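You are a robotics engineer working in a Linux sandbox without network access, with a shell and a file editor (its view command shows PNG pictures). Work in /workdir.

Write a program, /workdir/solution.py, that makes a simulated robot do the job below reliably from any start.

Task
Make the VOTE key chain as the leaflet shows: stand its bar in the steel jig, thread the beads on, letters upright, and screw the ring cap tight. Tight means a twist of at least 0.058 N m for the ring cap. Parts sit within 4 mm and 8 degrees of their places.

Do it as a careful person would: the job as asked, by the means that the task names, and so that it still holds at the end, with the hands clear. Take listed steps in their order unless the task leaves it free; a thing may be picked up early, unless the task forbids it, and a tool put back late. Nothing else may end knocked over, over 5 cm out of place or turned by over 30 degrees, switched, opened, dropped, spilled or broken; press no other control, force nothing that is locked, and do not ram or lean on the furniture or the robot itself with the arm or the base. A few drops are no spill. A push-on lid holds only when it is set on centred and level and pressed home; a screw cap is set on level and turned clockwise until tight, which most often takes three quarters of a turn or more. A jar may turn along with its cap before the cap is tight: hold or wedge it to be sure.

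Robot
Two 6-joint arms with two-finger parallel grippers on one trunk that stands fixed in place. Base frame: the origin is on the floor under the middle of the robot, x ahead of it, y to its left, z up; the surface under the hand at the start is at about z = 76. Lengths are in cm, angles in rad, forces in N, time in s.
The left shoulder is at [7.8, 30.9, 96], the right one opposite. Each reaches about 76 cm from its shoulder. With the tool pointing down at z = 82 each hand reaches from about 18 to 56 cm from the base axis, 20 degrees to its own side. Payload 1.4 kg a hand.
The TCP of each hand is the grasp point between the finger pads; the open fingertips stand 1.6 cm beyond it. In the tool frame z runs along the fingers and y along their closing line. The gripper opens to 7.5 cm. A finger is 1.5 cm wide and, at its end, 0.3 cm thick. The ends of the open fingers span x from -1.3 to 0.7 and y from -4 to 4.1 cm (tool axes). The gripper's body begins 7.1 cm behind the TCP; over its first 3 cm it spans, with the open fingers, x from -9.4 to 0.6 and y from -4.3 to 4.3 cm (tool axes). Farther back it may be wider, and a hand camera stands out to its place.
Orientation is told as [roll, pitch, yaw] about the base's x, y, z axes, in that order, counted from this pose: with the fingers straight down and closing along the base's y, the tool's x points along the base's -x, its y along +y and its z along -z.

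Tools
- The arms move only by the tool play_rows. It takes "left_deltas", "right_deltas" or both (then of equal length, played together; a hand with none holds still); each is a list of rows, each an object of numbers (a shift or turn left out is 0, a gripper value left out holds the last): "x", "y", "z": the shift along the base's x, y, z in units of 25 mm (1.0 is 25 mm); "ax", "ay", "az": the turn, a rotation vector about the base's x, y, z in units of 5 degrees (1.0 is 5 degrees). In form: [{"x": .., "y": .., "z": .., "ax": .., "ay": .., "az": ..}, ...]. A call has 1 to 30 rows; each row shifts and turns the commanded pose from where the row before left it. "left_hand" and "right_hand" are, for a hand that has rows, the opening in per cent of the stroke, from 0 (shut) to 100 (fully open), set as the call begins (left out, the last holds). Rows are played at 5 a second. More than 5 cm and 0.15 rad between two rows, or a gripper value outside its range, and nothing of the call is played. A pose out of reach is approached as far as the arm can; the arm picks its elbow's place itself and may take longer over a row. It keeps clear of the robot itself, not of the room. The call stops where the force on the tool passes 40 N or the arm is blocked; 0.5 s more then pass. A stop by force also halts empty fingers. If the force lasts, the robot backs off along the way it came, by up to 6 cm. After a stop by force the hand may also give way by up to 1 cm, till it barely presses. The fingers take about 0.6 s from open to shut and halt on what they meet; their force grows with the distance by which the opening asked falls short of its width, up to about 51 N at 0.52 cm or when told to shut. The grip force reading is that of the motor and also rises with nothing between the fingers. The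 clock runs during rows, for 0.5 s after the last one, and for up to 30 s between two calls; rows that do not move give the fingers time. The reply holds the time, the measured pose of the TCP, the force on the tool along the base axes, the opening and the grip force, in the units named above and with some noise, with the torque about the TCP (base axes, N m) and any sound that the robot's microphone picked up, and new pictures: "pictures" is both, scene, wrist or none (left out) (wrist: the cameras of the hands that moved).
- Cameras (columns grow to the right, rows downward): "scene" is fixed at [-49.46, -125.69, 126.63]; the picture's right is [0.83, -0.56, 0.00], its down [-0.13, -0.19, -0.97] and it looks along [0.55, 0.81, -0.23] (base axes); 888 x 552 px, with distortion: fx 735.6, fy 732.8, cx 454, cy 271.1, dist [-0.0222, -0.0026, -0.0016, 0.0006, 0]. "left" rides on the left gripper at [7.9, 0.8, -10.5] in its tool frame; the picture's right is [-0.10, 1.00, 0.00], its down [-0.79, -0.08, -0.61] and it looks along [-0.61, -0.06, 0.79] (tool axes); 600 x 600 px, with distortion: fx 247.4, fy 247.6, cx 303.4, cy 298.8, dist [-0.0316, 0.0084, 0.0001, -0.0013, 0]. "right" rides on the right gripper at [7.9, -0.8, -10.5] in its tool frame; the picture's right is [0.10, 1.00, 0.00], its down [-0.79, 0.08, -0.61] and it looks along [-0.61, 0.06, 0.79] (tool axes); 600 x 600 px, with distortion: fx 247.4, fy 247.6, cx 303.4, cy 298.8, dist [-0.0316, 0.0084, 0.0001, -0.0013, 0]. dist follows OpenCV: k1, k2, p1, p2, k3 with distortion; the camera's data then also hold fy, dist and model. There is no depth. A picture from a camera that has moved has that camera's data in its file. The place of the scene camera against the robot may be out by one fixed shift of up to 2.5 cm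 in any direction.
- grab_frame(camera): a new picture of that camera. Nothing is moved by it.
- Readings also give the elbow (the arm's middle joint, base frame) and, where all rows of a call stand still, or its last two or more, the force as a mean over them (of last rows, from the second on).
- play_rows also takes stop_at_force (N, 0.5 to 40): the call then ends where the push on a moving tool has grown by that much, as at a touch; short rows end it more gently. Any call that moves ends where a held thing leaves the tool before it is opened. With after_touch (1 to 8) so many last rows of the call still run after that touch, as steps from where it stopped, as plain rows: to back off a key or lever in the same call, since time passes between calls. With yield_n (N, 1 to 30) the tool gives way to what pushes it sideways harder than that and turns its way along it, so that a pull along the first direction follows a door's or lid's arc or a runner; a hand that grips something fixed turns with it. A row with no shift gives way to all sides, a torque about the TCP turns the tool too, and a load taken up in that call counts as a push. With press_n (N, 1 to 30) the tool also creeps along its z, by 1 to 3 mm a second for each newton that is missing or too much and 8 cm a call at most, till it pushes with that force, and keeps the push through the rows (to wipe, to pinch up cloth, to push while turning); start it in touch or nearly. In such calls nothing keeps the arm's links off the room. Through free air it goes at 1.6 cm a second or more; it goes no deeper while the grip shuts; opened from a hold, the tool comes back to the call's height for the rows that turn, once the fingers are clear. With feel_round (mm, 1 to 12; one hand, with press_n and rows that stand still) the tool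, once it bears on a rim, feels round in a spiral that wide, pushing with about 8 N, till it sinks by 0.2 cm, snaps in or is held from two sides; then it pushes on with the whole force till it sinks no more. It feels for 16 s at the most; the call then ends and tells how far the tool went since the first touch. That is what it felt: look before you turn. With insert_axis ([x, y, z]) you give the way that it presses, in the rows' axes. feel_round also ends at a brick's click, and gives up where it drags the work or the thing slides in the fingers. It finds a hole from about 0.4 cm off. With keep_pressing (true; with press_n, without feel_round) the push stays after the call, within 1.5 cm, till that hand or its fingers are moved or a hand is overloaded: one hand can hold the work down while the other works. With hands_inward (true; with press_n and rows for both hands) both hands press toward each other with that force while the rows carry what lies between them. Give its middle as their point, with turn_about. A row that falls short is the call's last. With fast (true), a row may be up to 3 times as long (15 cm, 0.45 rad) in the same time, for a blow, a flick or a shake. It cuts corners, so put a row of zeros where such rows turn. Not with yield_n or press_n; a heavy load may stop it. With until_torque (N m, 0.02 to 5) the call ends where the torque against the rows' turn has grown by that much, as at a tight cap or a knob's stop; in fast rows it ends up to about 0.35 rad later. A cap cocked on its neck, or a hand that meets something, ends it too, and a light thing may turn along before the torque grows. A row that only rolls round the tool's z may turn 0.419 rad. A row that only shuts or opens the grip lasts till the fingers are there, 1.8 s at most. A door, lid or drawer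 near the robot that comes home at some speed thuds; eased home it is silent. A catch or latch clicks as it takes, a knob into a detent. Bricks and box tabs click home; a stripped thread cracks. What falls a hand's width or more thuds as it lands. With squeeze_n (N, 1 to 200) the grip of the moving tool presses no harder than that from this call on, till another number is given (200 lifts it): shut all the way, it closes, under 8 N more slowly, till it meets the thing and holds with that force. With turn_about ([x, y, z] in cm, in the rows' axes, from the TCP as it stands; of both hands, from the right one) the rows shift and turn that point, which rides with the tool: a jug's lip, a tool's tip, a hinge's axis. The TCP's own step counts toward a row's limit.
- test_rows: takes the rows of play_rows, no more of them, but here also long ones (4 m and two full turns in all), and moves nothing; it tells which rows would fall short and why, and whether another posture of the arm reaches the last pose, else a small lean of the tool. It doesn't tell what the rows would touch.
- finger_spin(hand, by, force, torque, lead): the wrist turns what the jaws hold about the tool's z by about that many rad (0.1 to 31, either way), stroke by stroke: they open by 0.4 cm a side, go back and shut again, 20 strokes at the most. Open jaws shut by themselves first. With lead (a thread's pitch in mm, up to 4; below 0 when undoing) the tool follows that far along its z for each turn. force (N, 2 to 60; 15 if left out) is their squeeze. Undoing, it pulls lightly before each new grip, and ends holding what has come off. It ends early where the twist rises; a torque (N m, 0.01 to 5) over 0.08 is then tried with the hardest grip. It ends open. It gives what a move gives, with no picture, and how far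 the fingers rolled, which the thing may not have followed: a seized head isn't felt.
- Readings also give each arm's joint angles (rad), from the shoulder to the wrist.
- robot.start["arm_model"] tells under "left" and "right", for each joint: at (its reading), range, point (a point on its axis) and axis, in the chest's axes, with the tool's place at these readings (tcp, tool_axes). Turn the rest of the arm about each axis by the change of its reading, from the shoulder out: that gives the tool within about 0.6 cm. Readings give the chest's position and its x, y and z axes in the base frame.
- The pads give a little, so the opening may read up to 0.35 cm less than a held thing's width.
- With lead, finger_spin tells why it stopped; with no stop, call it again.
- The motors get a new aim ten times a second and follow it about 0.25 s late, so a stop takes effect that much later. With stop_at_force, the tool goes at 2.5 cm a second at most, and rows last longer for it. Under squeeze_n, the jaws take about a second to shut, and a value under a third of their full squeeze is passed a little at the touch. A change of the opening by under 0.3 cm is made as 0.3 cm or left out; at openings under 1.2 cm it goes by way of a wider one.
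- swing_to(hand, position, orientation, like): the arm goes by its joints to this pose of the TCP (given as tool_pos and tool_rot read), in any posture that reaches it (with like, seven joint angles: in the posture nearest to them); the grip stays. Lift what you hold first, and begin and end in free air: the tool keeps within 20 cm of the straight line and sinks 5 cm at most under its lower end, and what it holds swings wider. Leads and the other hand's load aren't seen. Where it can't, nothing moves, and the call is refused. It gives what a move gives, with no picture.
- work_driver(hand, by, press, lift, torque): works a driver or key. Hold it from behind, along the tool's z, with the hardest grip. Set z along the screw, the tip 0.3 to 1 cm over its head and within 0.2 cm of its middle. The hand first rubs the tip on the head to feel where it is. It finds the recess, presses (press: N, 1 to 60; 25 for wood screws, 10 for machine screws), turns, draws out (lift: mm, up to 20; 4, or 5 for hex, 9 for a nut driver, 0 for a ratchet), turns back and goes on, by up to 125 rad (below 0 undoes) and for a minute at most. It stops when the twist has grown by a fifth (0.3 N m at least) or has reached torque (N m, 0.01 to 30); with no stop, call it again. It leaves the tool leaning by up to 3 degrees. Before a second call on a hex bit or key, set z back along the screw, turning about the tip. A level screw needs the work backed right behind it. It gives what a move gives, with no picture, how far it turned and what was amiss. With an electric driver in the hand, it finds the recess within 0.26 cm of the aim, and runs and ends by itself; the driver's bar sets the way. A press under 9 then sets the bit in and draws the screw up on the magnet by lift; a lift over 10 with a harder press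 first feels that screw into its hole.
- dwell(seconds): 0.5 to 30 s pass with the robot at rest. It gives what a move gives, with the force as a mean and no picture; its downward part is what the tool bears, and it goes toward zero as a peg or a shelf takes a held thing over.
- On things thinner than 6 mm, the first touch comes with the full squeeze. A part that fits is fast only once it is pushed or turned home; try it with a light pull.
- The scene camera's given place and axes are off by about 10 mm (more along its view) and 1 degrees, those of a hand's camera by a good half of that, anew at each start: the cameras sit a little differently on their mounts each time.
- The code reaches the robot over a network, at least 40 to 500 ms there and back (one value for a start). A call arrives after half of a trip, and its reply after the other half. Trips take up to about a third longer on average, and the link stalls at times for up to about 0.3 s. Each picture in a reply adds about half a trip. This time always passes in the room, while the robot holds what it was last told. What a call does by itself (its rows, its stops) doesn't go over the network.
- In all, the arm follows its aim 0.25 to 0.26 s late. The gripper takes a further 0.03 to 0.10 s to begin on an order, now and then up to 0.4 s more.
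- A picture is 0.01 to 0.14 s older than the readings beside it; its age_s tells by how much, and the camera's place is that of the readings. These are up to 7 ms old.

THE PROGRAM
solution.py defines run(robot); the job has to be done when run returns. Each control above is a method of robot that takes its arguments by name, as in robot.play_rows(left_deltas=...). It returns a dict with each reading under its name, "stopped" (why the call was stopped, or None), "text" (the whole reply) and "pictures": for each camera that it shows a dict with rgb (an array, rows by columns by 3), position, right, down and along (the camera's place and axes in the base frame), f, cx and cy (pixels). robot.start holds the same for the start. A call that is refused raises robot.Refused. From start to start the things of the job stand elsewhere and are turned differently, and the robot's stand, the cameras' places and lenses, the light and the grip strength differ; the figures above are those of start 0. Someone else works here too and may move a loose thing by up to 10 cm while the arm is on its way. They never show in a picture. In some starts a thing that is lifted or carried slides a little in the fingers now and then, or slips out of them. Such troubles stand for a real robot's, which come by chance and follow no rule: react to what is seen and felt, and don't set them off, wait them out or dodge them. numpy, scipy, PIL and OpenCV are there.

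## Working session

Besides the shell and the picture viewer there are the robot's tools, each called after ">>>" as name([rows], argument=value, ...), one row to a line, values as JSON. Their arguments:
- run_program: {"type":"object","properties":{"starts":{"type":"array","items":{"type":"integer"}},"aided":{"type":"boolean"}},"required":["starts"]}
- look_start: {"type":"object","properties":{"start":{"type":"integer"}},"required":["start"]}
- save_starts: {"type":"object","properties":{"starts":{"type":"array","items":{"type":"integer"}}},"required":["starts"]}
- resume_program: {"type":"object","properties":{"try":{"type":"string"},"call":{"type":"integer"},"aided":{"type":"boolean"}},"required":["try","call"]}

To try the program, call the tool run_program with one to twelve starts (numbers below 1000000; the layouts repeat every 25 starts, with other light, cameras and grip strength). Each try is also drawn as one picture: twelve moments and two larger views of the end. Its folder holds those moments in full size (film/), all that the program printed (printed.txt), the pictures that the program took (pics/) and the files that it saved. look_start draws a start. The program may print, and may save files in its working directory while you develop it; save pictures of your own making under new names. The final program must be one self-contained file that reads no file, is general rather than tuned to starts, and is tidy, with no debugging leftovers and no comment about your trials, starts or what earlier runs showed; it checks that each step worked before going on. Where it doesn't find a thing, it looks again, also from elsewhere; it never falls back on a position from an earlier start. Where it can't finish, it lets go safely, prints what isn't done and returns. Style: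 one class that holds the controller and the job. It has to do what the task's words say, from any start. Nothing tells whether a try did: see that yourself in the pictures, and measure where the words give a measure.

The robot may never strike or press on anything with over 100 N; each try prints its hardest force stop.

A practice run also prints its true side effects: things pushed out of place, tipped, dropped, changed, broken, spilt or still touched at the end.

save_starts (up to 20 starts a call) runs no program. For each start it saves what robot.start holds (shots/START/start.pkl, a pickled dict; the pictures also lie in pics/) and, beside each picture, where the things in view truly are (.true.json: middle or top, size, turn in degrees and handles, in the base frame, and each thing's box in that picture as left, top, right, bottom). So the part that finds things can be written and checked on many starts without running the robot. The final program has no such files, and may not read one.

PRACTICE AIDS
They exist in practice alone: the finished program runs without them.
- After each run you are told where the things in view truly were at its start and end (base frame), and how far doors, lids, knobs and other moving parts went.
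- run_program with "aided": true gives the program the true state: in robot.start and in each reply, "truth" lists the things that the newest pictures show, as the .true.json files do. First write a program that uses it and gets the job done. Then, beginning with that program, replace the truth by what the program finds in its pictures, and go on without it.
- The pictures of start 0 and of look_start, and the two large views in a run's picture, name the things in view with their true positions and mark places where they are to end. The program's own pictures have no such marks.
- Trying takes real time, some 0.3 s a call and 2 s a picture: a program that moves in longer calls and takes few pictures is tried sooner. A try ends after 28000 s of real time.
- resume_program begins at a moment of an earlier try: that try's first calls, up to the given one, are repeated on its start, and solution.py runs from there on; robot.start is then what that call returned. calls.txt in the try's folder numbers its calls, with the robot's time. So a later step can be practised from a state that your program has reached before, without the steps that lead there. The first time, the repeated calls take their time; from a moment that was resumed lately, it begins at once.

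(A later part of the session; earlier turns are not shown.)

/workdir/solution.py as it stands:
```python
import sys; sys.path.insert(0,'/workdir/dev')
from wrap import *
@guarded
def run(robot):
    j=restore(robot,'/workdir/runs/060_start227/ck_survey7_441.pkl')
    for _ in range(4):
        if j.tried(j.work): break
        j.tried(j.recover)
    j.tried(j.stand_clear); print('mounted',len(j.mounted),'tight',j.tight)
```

```bash
cd /workdir; cp dev/old/proven_058.py solution.py; grep -a -n -E 'recognise \{|plan|pick|put_down|find_again|!!|truth cap|squeeze|feed' runs/061_start227/log.txt | awk '!/ring/' | cut -c1-210 | head -70
```

```text
21: 518 1105.3 c 30.9         = recognise {kind=cap place=[ 51.07 -10.5   77.27] score=0.43}
48: 524 1120.7 c 34.1      plan cap list24 91.60 set True
49: 524 1120.7 c 57.5       = plan {key=(left,(barrel,37,0)) grasp={key=(barrel,37,0) opening=1.88 cost=6.00} to=[[ 49.04 -17.76  89.25] z[-0.  0.  1.]] final=True}
50: 524 1120.7 c 57.5      pick cap left {key=(barrel,37,0) opening=1.88 cost=6.00}
60: 528 1160.4 c 58.3               truth cap[ 49.9 -12.2  77.4] y-12.0 t95 err[-0.2 -0.2  0.3] dyaw-2 tilt94 | bar[ 48.2 -18.1  83.2] y-77.0 t0 err[ 0.2 -0.7 -0. ] dyaw-0 tilt0
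65: 530 1163.0 c 58.4               truth cap[ 49.9 -12.2  77.4] y-12.0 t95 err[-0.2 -0.2  0.3] dyaw-2 tilt94 | bar[ 48.2 -18.1  83.2] y-77.0 t0 err[ 0.2 -0.7 -0. ] dyaw-0 tilt0
70: 532 1165.8 c 58.5               truth cap[ 49.9 -12.2  77.4] y-12.0 t95 err[-0.2 -0.2  0.3] dyaw-2 tilt94 | bar[ 48.2 -18.1  83.2] y-77.0 t0 err[ 0.2 -0.7 -0. ] dyaw-0 tilt0
75: 534 1168.0 c 58.6               truth cap[ 49.9 -12.2  77.4] y-12.0 t95 err[-0.2 -0.2  0.3] dyaw-2 tilt94 | bar[ 48.2 -18.1  83.2] y-77.0 t0 err[ 0.2 -0.7 -0. ] dyaw-0 tilt0
80: 536 1170.3 c 58.7               truth cap[ 49.9 -12.2  77.4] y-12.0 t95 err[-0.2 -0.2  0.3] dyaw-2 tilt94 | bar[ 48.2 -18.1  83.2] y-77.0 t0 err[ 0.2 -0.7 -0. ] dyaw-0 tilt0
82: 537 1172.8 c 58.7          > play l 1 {'squeeze_n': 5.0, 'left_hand': 0.0} p [ 50.32 -10.48  78.56] tr [ 1 -1 -1] F [ 1.  -1.2  0.2] M [ 0.03  0.04 -0.05] w 1.23 7.1  
83: 538 1174.3 c 58.7          > play l 1 {'squeeze_n': 35.0, 'left_hand': 0.0} p [ 50.32 -10.49  78.58] tr [ 1  0 -2] F [-0.1 -0.3  0.9] M [0.02 0.01 0.03] w 1.17 29.4  
89: 540 1176.6 c 58.7           truth cap[ 50.1 -12.3  80.3] y-19.0 t91 err[0.  0.5 1. ] dyaw5 tilt94 | bar[ 48.2 -18.1  83.2] y-77.0 t0 err[ 0.2 -0.7 -0. ] dyaw-0 tilt0
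91: 540 1176.6 c 58.7    feed left [[ 49.04 -17.76  89.6 ] z[-0.  0.  1.]] [[ 49.04 -17.76  89.25] z[-0.  0.  1.]] {} 0.67 0.32 0.09
103: 544 1188.5 c 59.8           truth cap[ 48.1 -18.2  92.7] y-86.0 t3 err[-1.2 -0.3  0.7] dyaw8 tilt1 | bar[ 48.2 -18.1  83.2] y-77.0 t0 err[ 0.2 -0.7 -0. ] dyaw-0 tilt0
108: 545 1188.5 c 60.1         truth cap[ 48.1 -18.2  92.7] y-86.0 t3 err[-0.3  0.9  0.2] dyaw8 tilt1 | bar[ 48.2 -18.1  83.2] y-77.0 t0 err[ 0.2 -0.7 -0. ] dyaw-0 tilt0
115: 547 1191.6 c 60.2           truth cap[ 48.2 -18.3  92.4] y-86.0 t3 err[ 0.2  0.9 -0.1] dyaw8 tilt1 | bar[ 48.2 -18.1  83.2] y-77.0 t0 err[ 0.2 -0.7 -0. ] dyaw-0 tilt0
120: 548 1191.6 c 60.4         truth cap[ 48.2 -18.3  92.4] y-86.0 t3 err[0.1 0.6 0.6] dyaw8 tilt1 | bar[ 48.2 -18.1  83.2] y-77.0 t0 err[ 0.2 -0.7 -0. ] dyaw-0 tilt0
128: 551 1198.4 c 60.5           truth cap[ 48.4 -18.2  92.4] y-77.0 t3 err[-1.4  0.1  0.4] dyaw8 tilt1 | bar[ 48.2 -18.1  83.2] y-77.0 t0 err[ 0.2 -0.7 -0. ] dyaw-0 tilt0
133: 552 1198.4 c 60.7         truth cap[ 48.4 -18.2  92.4] y-77.0 t3 err[-1.1  0.7 -0.1] dyaw8 tilt1 | bar[ 48.2 -18.1  83.2] y-77.0 t0 err[ 0.2 -0.7 -0. ] dyaw-0 tilt0
156: 560 1215.6 c 61.7           truth cap[ 48.2 -18.1  91.2] y-74.0 t0 err[ 0.2 -0.7  0.3] dyaw3 tilt0 | bar[ 48.2 -18.1  83.2] y-76.0 t0 err[ 0.2 -0.7 -0. ] dyaw-1 tilt0
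161: 562 1217.7 c 61.8           truth cap[ 48.2 -18.1  91.2] y-74.0 t0 err[ 0.2 -0.7  0.3] dyaw3 tilt0 | bar[ 48.2 -18.1  83.2] y-76.0 t0 err[ 0.2 -0.7 -0. ] dyaw-1 tilt0
166: 564 1220.6 c 61.9           truth cap[ 48.2 -18.1  91.2] y-74.0 t0 err[ 0.2 -0.7  0.3] dyaw3 tilt0 | bar[ 48.2 -18.1  83.2] y-76.0 t0 err[ 0.2 -0.7 -0. ] dyaw-1 tilt0
171: 566 1222.8 c 62.0           truth cap[ 48.2 -18.1  91.2] y-74.0 t0 err[ 0.2 -0.7  0.3] dyaw3 tilt0 | bar[ 48.2 -18.1  83.2] y-76.0 t0 err[ 0.2 -0.7 -0. ] dyaw-1 tilt0
173: 567 1226.0 c 62.0      > play r 1 {'squeeze_n': 5.0, 'right_hand': 0.0} p [ 48.16 -18.31  91.8 ] tr [-1 -1 -2] F [1.7 1.2 1.4] M [-0.03  0.07  0.02] w 2.94 6.6  
174: 568 1227.6 c 62.0      > play r 1 {'squeeze_n': 50.0, 'right_hand': 0.0} p [ 48.25 -18.33  91.79] tr [-2 -1 -2] F [2.8 1.6 2.5] M [-0.02  0.09 -0.02] w 2.88 41.1  
188: 573 1239.3 c 62.3           truth cap[ 48.2 -18.1  91.2] y-154.0 t0 err[ 0.2 -0.7  0.1] dyaw3 tilt0 | bar[ 48.2 -18.1  83.2] y-78.0 t0 err[ 0.2 -0.7 -0. ] dyaw1 tilt0
193: 575 1241.4 c 62.4           truth cap[ 48.2 -18.1  91.2] y-154.0 t0 err[ 0.2 -0.7  0.1] dyaw3 tilt0 | bar[ 48.2 -18.1  83.2] y-78.0 t0 err[ 0.2 -0.7 -0. ] dyaw1 tilt0
198: 577 1244.2 c 62.4           truth cap[ 48.2 -18.1  91.2] y-154.0 t0 err[ 0.2 -0.7  0.1] dyaw3 tilt0 | bar[ 48.2 -18.1  83.2] y-78.0 t0 err[ 0.2 -0.7 -0. ] dyaw1 tilt0
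203: 579 1246.3 c 62.5           truth cap[ 48.2 -18.1  91.2] y-154.0 t0 err[ 0.2 -0.7  0.1] dyaw3 tilt0 | bar[ 48.2 -18.1  83.2] y-78.0 t0 err[ 0.2 -0.7 -0. ] dyaw1 tilt0
208: 581 1248.5 c 62.6           truth cap[ 48.2 -18.1  91.2] y-154.0 t0 err[ 0.2 -0.7  0.1] dyaw3 tilt0 | bar[ 48.2 -18.1  83.2] y-78.0 t0 err[ 0.2 -0.7 -0. ] dyaw1 tilt0
210: 582 1251.8 c 62.6      > play r 1 {'squeeze_n': 5.0, 'right_hand': 8.67} p [ 47.94 -18.32  91.77] tr [1 1 0] F [-0.3  0.3  0.2] M [ 0.02 -0.01  0.  ] w 0.66 0.0  
211: 583 1253.1 c 62.6      > play r 1 {'squeeze_n': 50.0, 'right_hand': 0.0} p [ 47.94 -18.34  91.75] tr [1 1 0] F [1.3 0.3 1.5] M [-0.03  0.06  0.01] w 0.18 56.4  
225: 588 1266.6 c 63.1           truth cap[ 48.2 -18.1  91.2] y120.0 t0 err[ 0.2 -0.7 -0.1] dyaw-1 tilt0 | bar[ 48.2 -18.1  83.2] y-79.0 t0 err[ 0.2 -0.7 -0. ] dyaw2 tilt0
230: 590 1268.7 c 63.2           truth cap[ 48.2 -18.1  91.2] y120.0 t0 err[ 0.2 -0.7 -0.1] dyaw-1 tilt0 | bar[ 48.2 -18.1  83.2] y-79.0 t0 err[ 0.2 -0.7 -0. ] dyaw2 tilt0
235: 592 1271.6 c 63.3           truth cap[ 48.2 -18.1  91.2] y120.0 t0 err[ 0.2 -0.7 -0.1] dyaw-1 tilt0 | bar[ 48.2 -18.1  83.2] y-79.0 t0 err[ 0.2 -0.7 -0. ] dyaw2 tilt0
237: 593 1275.0 c 63.3      > play r 1 {'squeeze_n': 5.0, 'right_hand': 0.0} p [ 48.07 -18.5   91.72] tr [0 1 0] F [-0.4  0.7  0.4] M [0.   0.01 0.02] w 2.94 7.0  
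238: 594 1276.5 c 63.3      > play r 1 {'squeeze_n': 50.0, 'right_hand': 0.0} p [ 48.07 -18.5   91.72] tr [0 1 0] F [ 0.1  0.2 -0.6] M [-0.02  0.    0.01] w 2.88 41.4  
252: 599 1288.7 c 63.6           truth cap[ 48.2 -18.1  91.1] y31.0 t0 err[ 0.2 -0.7  0.7] dyaw-2 tilt0 | bar[ 48.2 -18.1  83.2] y-79.0 t0 err[ 0.2 -0.7 -0. ] dyaw2 tilt0
257: 601 1290.7 c 63.7           truth cap[ 48.2 -18.1  91.1] y31.0 t0 err[ 0.2 -0.7  0.7] dyaw-2 tilt0 | bar[ 48.2 -18.1  83.2] y-79.0 t0 err[ 0.2 -0.7 -0. ] dyaw2 tilt0
262: 603 1293.4 c 63.8           truth cap[ 48.2 -18.1  91.1] y31.0 t0 err[ 0.2 -0.7  0.7] dyaw-2 tilt0 | bar[ 48.2 -18.1  83.2] y-79.0 t0 err[ 0.2 -0.7 -0. ] dyaw2 tilt0
264: 604 1296.8 c 63.8      > play r 1 {'squeeze_n': 5.0, 'right_hand': 8.67} p [ 47.93 -18.44  91.72] tr [ 1  1 -2] F [-3.5 -0.4  0. ] M [0.   0.01 0.01] w 0.69 0.1  
265: 605 1298.2 c 63.8      > play r 1 {'squeeze_n': 50.0, 'right_hand': 0.0} p [ 47.9  -18.44  91.72] tr [ 1  1 -2] F [-0.6  0.3  1. ] M [-0.07 -0.07  0.  ] w 0.18 56.2  
279: 610 1311.0 c 64.1           truth cap[ 48.2 -18.1  91.1] y-61.0 t0 err[ 0.2 -0.7  0.5] dyaw-0 tilt0 | bar[ 48.2 -18.1  83.2] y-78.0 t0 err[ 0.2 -0.7 -0. ] dyaw1 tilt0
284: 612 1313.1 c 64.2           truth cap[ 48.2 -18.1  91.1] y-61.0 t0 err[ 0.2 -0.7  0.5] dyaw-0 tilt0 | bar[ 48.2 -18.1  83.2] y-78.0 t0 err[ 0.2 -0.7 -0. ] dyaw1 tilt0
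289: 614 1316.0 c 64.3           truth cap[ 48.2 -18.1  91.1] y-61.0 t0 err[ 0.2 -0.7  0.5] dyaw-0 tilt0 | bar[ 48.2 -18.1  83.2] y-78.0 t0 err[ 0.2 -0.7 -0. ] dyaw1 tilt0
294: 616 1318.1 c 64.4           truth cap[ 48.2 -18.1  91.1] y-61.0 t0 err[ 0.2 -0.7  0.5] dyaw-0 tilt0 | bar[ 48.2 -18.1  83.2] y-78.0 t0 err[ 0.2 -0.7 -0. ] dyaw1 tilt0
299: 618 1320.3 c 64.4           truth cap[ 48.2 -18.1  91.1] y-61.0 t0 err[ 0.2 -0.7  0.5] dyaw-0 tilt0 | bar[ 48.2 -18.1  83.2] y-78.0 t0 err[ 0.2 -0.7 -0. ] dyaw1 tilt0
301: 619 1323.8 c 64.5      > play r 1 {'squeeze_n': 5.0, 'right_hand': 0.0} p [ 48.03 -18.31  91.65] tr [0 1 0] F [2.  0.4 2.9] M [0.01 0.07 0.02] w 2.94 7.4  
302: 620 1324.8 c 64.5      > play r 1 {'squeeze_n': 50.0, 'right_hand': 0.0} p [ 48.04 -18.27  91.64] tr [0 1 0] F [-3.2 -0.9  0.3] M [-0.03  0.02 -0.01] w 2.88 41.3  
316: 625 1336.6 c 64.8           truth cap[ 48.2 -18.1  91.1] y-150.0 t0 err[ 0.2 -0.7  0.3] dyaw-1 tilt0 | bar[ 48.2 -18.1  83.2] y-80.0 t0 err[ 0.2 -0.7 -0. ] dyaw3 tilt0
321: 627 1338.6 c 64.9           truth cap[ 48.2 -18.1  91.1] y-150.0 t0 err[ 0.2 -0.7  0.3] dyaw-1 tilt0 | bar[ 48.2 -18.1  83.2] y-80.0 t0 err[ 0.2 -0.7 -0. ] dyaw3 tilt0
326: 629 1341.6 c 65.0           truth cap[ 48.2 -18.1  91.1] y-150.0 t0 err[ 0.2 -0.7  0.3] dyaw-1 tilt0 | bar[ 48.2 -18.1  83.2] y-80.0 t0 err[ 0.2 -0.7 -0. ] dyaw3 tilt0
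328: 630 1344.9 c 65.0      > play r 1 {'squeeze_n': 5.0, 'right_hand': 8.67} p [ 48.01 -18.44  91.81] tr [ 1  1 -1] F [1.1 0.7 0.9] M [ 0.    0.03 -0.01] w 0.57 0.0  
329: 631 1346.2 c 65.0      > play r 1 {'squeeze_n': 50.0, 'right_hand': 0.0} p [ 48.01 -18.42  91.81] tr [ 1  0 -1] F [-4.   0.1 -0.3] M [ 0.03  0.   -0.03] w 0.18 56.1  
343: 636 1359.2 c 65.4           truth cap[ 48.2 -18.1  91.1] y120.0 t0 err[ 0.2 -0.7  0. ] dyaw-1 tilt0 | bar[ 48.2 -18.1  83.2] y-79.0 t0 err[ 0.2 -0.7 -0. ] dyaw2 tilt0
348: 638 1361.3 c 65.5           truth cap[ 48.2 -18.1  91.1] y120.0 t0 err[ 0.2 -0.7  0. ] dyaw-1 tilt0 | bar[ 48.2 -18.1  83.2] y-79.0 t0 err[ 0.2 -0.7 -0. ] dyaw2 tilt0
353: 640 1364.1 c 65.6           truth cap[ 48.2 -18.1  91.1] y120.0 t0 err[ 0.2 -0.7  0. ] dyaw-1 tilt0 | bar[ 48.2 -18.1  83.2] y-79.0 t0 err[ 0.2 -0.7 -0. ] dyaw2 tilt0
358: 642 1366.4 c 65.6           truth cap[ 48.2 -18.1  91.1] y120.0 t0 err[ 0.2 -0.7  0. ] dyaw-1 tilt0 | bar[ 48.2 -18.1  83.2] y-79.0 t0 err[ 0.2 -0.7 -0. ] dyaw2 tilt0
360: 643 1369.7 c 65.6      > play r 1 {'squeeze_n': 5.0, 'right_hand': 0.0} p [ 47.9  -18.23  91.67] tr [ 0  1 -1] F [-1.   0.4  0.4] M [0.   0.02 0.01] w 2.94 7.1  
361: 644 1371.3 c 65.6      > play r 1 {'squeeze_n': 50.0, 'right_hand': 0.0} p [ 47.9  -18.24  91.67] tr [ 0  1 -1] F [-0.1 -0.3 -0.2] M [0.01 0.01 0.01] w 2.88 41.9  
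375: 649 1383.9 c 66.0           truth cap[ 48.2 -18.1  91.1] y30.0 t0 err[ 0.2 -0.7 -0.2] dyaw-1 tilt0 | bar[ 48.2 -18.1  83.2] y-79.0 t0 err[ 0.2 -0.7 -0. ] dyaw2 tilt0
380: 651 1385.9 c 66.1           truth cap[ 48.2 -18.1  91.1] y30.0 t0 err[ 0.2 -0.7 -0.2] dyaw-1 tilt0 | bar[ 48.2 -18.1  83.2] y-79.0 t0 err[ 0.2 -0.7 -0. ] dyaw2 tilt0
385: 653 1388.7 c 66.2           truth cap[ 48.2 -18.1  91.1] y30.0 t0 err[ 0.2 -0.7 -0.2] dyaw-1 tilt0 | bar[ 48.2 -18.1  83.2] y-79.0 t0 err[ 0.2 -0.7 -0. ] dyaw2 tilt0
390: 655 1390.9 c 66.3           truth cap[ 48.2 -18.1  91.1] y30.0 t0 err[ 0.2 -0.7 -0.2] dyaw-1 tilt0 | bar[ 48.2 -18.1  83.2] y-79.0 t0 err[ 0.2 -0.7 -0. ] dyaw2 tilt0
395: 657 1393.2 c 66.4           truth cap[ 48.2 -18.1  91.1] y30.0 t0 err[ 0.2 -0.7 -0.2] dyaw-1 tilt0 | bar[ 48.2 -18.1  83.2] y-79.0 t0 err[ 0.2 -0.7 -0. ] dyaw2 tilt0
397: 658 1396.5 c 66.4      > play r 1 {'squeeze_n': 5.0, 'right_hand': 8.67} p [ 47.91 -18.32  91.7 ] tr [ 1  1 -3] F [0.5 0.  0.3] M [ 0.01  0.02 -0.01] w 0.63 0.0  
398: 659 1397.6 c 66.4      > play r 1 {'squeeze_n': 50.0, 'right_hand': 0.0} p [ 47.91 -18.28  91.67] tr [ 1  1 -3] F [-3.3 -0.8 -0.2] M [-0.02 -0.03  0.  ] w 0.18 56.0  
412: 664 1411.5 c 66.8           truth cap[ 48.2 -18.1  91. ] y-60.0 t0 err[ 0.2 -0.7  0.6] dyaw-1 tilt0 | bar[ 48.2 -18.1  83.2] y-80.0 t0 err[ 0.2 -0.7 -0. ] dyaw3 tilt0
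417: 666 1413.6 c 66.9           truth cap[ 48.2 -18.1  91. ] y-60.0 t0 err[ 0.2 -0.7  0.6] dyaw-1 tilt0 | bar[ 48.2 -18.1  83.2] y-80.0 t0 err[ 0.2 -0.7 -0. ] dyaw3 tilt0
422: 668 1416.3 c 67.0           truth cap[ 48.2 -18.1  91. ] y-60.0 t0 err[ 0.2 -0.7  0.6] dyaw-1 tilt0 | bar[ 48.2 -18.1  83.2] y-80.0 t0 err[ 0.2 -0.7 -0. ] dyaw3 tilt0
```

```bash
cd /workdir; ls dev dev/old; wc -l dev/main.py solution.py; cmp solution.py dev/old/proven_058.py && echo same; diff dev/old/proven_058.py dev/main.py
```

```text
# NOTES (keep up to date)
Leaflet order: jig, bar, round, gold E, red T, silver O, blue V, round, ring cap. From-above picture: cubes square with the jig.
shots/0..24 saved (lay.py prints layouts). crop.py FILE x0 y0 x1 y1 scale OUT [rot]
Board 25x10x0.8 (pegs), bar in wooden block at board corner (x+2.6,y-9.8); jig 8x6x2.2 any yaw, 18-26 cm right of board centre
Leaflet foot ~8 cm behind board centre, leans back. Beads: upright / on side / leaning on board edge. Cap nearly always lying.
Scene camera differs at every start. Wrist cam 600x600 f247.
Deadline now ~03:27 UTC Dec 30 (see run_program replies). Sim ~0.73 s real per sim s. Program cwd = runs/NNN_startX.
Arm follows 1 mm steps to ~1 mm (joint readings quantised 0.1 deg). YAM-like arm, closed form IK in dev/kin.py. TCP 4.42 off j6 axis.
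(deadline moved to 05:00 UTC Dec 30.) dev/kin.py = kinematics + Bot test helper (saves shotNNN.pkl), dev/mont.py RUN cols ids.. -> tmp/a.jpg
Reported wrist-cam poses are ~0.5-1 cm / 2-4 deg off. Truth 'box' is not usable for PnP. Wrist pics: gripper fills lower half (view rotated 180).
Leaflet leans back; beads/cap can be close to it -> pitch tool forward (fingers' straight side faces camera, tool +x).
dev:
__pycache__
again.py
ba.py
bardry.py
build.sh
cal.py
cap227.py
capdry.py
capdry2.py
capdry3.py
capfit.py
e24.py
e25.py
e26.py
e27.py
e28.py
e28b.py
e29.py
ed.py
endview.py
errfit.py
fake.py
fakeall.sh
feeds.py
fing.py
inhand.py
kin.py
lays.py
lg.sh
main.py
mc.py
mklev.py
mont.py
moved.py
nudges.py
off.py
offplan.py
old
olook.py
ov.py
p1.py
p2.py
p2b.py
p3.py
p4.py
p5.py
p6.py
p7.py
pushes.py
pv.py
refeed.py
replay.py
s1.py
scores.py
seg.sh
side2.py
sidefit.py
sidetest.py
sideviews.py
skews.py
slides.py
sol_dev.py
sol_drop.py
sol_mid.py
sqdry.py
swing.py
swings.py
synth.py
truecam.py
vw.py
wrap.py
yaws.py
yawtest.py
yawtest2.py
zoom.py

dev/old:
fallback_036.py
main_040.py
main_046.py
main_056.py
main_058.py
p058
p1.py
p2.py
p2b.py
p3.py
p4.py
p5.py
p6.py
p7.py
proven_058.py
  2134 dev/main.py
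  2121 solution.py
  4255 total
same
885c885
<                  for tilt, roll in ((0, 0), (80, 0), (98, 0), (113, 0), (95, -25), (95, 25))]
---
>                  for tilt, roll in ((0, 0), (80, 0), (98, 0), (113, 0), (95, -25), (95, 25), (95, -65), (95, 65))]
1061c1061
<             for (j, yaw), (depth, *how) in itertools.product(enumerate(YAWS), ((1.2, 1.2, 0.0), (1.2, 0.6, 0.5), (1.42, 0.6, 2.0))):
---
>             for (j, yaw), (depth, *how) in itertools.product(enumerate(YAWS), ((1.2, 1.2, 0.0), (1.2, 0.6, 0.5), (1.42, 0.6, 6.0))):
1652a1653,1658
>     def first_holds(self, name):
>         """The hold that a hand has on a part or else the holds in which it can be taken, with their costs and grasps."""
>         held = {(hand, load.grasp.key): (0.0, load.grasp) for hand, load in self.load.items() if load and load.name == name}
>         keys = holds_of(name, [hand for hand in HANDS if self.load[hand] is None])
>         return held or self.holds_at(name, self.parts[name], keys, self.obstacles([name]), hover_for(name), False)
> 
1654c1660
<         """The next move that brings a part down from the height top to a goal (pose, cost) in one of these holds.
---
>         """The next move that brings a part down from the height top to a goal (pose, cost) in one of these holds, or None.
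1658c1664
<         boxes, onward, known = self.obstacles([name]), {}, {}
---
>         boxes, first, onward, known = self.obstacles([name]), self.first_holds(name), {}, {}
1664,1665d1669
<         first = {(hand, load.grasp.key): (0.0, load.grasp) for hand, load in self.load.items() if load is not None}
<         first = first or self.holds_at(name, self.parts[name], holds_of(name), boxes, hover_for(name), False)
1672c1676
<             if best(first)[0] < enough:
---
>             if not first or best(first)[0] < enough:
1681,1684c1685,1686
<         key = best(first)[1]
<         if key is None:
<             self.misses.append(body_of(name, self.parts[name]))
<             raise RuntimeError("no way to take the %s" % name)
---
>         if (key := best(first)[1]) is None:
>             return None
1687a1690,1703
>     def plan_aside(self, name):
>         """The move that takes a part to some free place: to a pose that it rests in or, at need, tilted as it is."""
>         rests = [(T, 0.0) for T in rests_for(kind_of(name))]
>         for R in (rz(yaw) @ self.parts[name][:3, :3] for yaw in YAWS[::2]):
>             corners = corners_of(name) @ R.T
>             rests.append((pose(R, -np.r_[corners[:, :2].mean(0), corners[:, 2].min()]), 12.0))
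>         goals = [(shifted(T, spot + rise * UP), extra + 10 * rise)
>                  for spot in self.spots(name) for T, extra in rests for rise in (0.0, 0.4, 0.8)]
>         if (step := self.plan(name, goals, TABLE + 5.0, set(self.first_holds(name)))) is None:
>             self.misses.append(body_of(name, self.parts[name]))
>             raise RuntimeError("no way to take the %s" % name)
>         step.final = False
>         return step
> 
1780,1783c1796
<         load = self.load[hand]
<         rests = [shifted(T, spot) for spot in self.spots(load.name) for T in rests_for(kind_of(load.name))]
<         goals = [(shifted(T, rise * UP), 10 * rise) for T in rests for rise in (0.0, 0.4, 0.8)]
<         self.put_down(hand, self.plan(load.name, goals, TABLE + 5.0, {(hand, load.grasp.key)}).to)
---
>         self.put_down(hand, self.plan_aside(self.load[hand].name).to)
1791c1804
<             step = self.plan(name, goals, top, holds_of(name, hands, ("holes", "rim")), True)
---
>             step = self.plan(name, goals, top, holds_of(name, hands, ("holes", "rim")), True) or self.plan_aside(name)
```

```bash
cd /workdir; cp dev/main.py solution.py; python3 -c "import ast;ast.parse(open('solution.py').read())"; cp dev/main.py dev/old/main_062.py
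```

```text
(no output)
```

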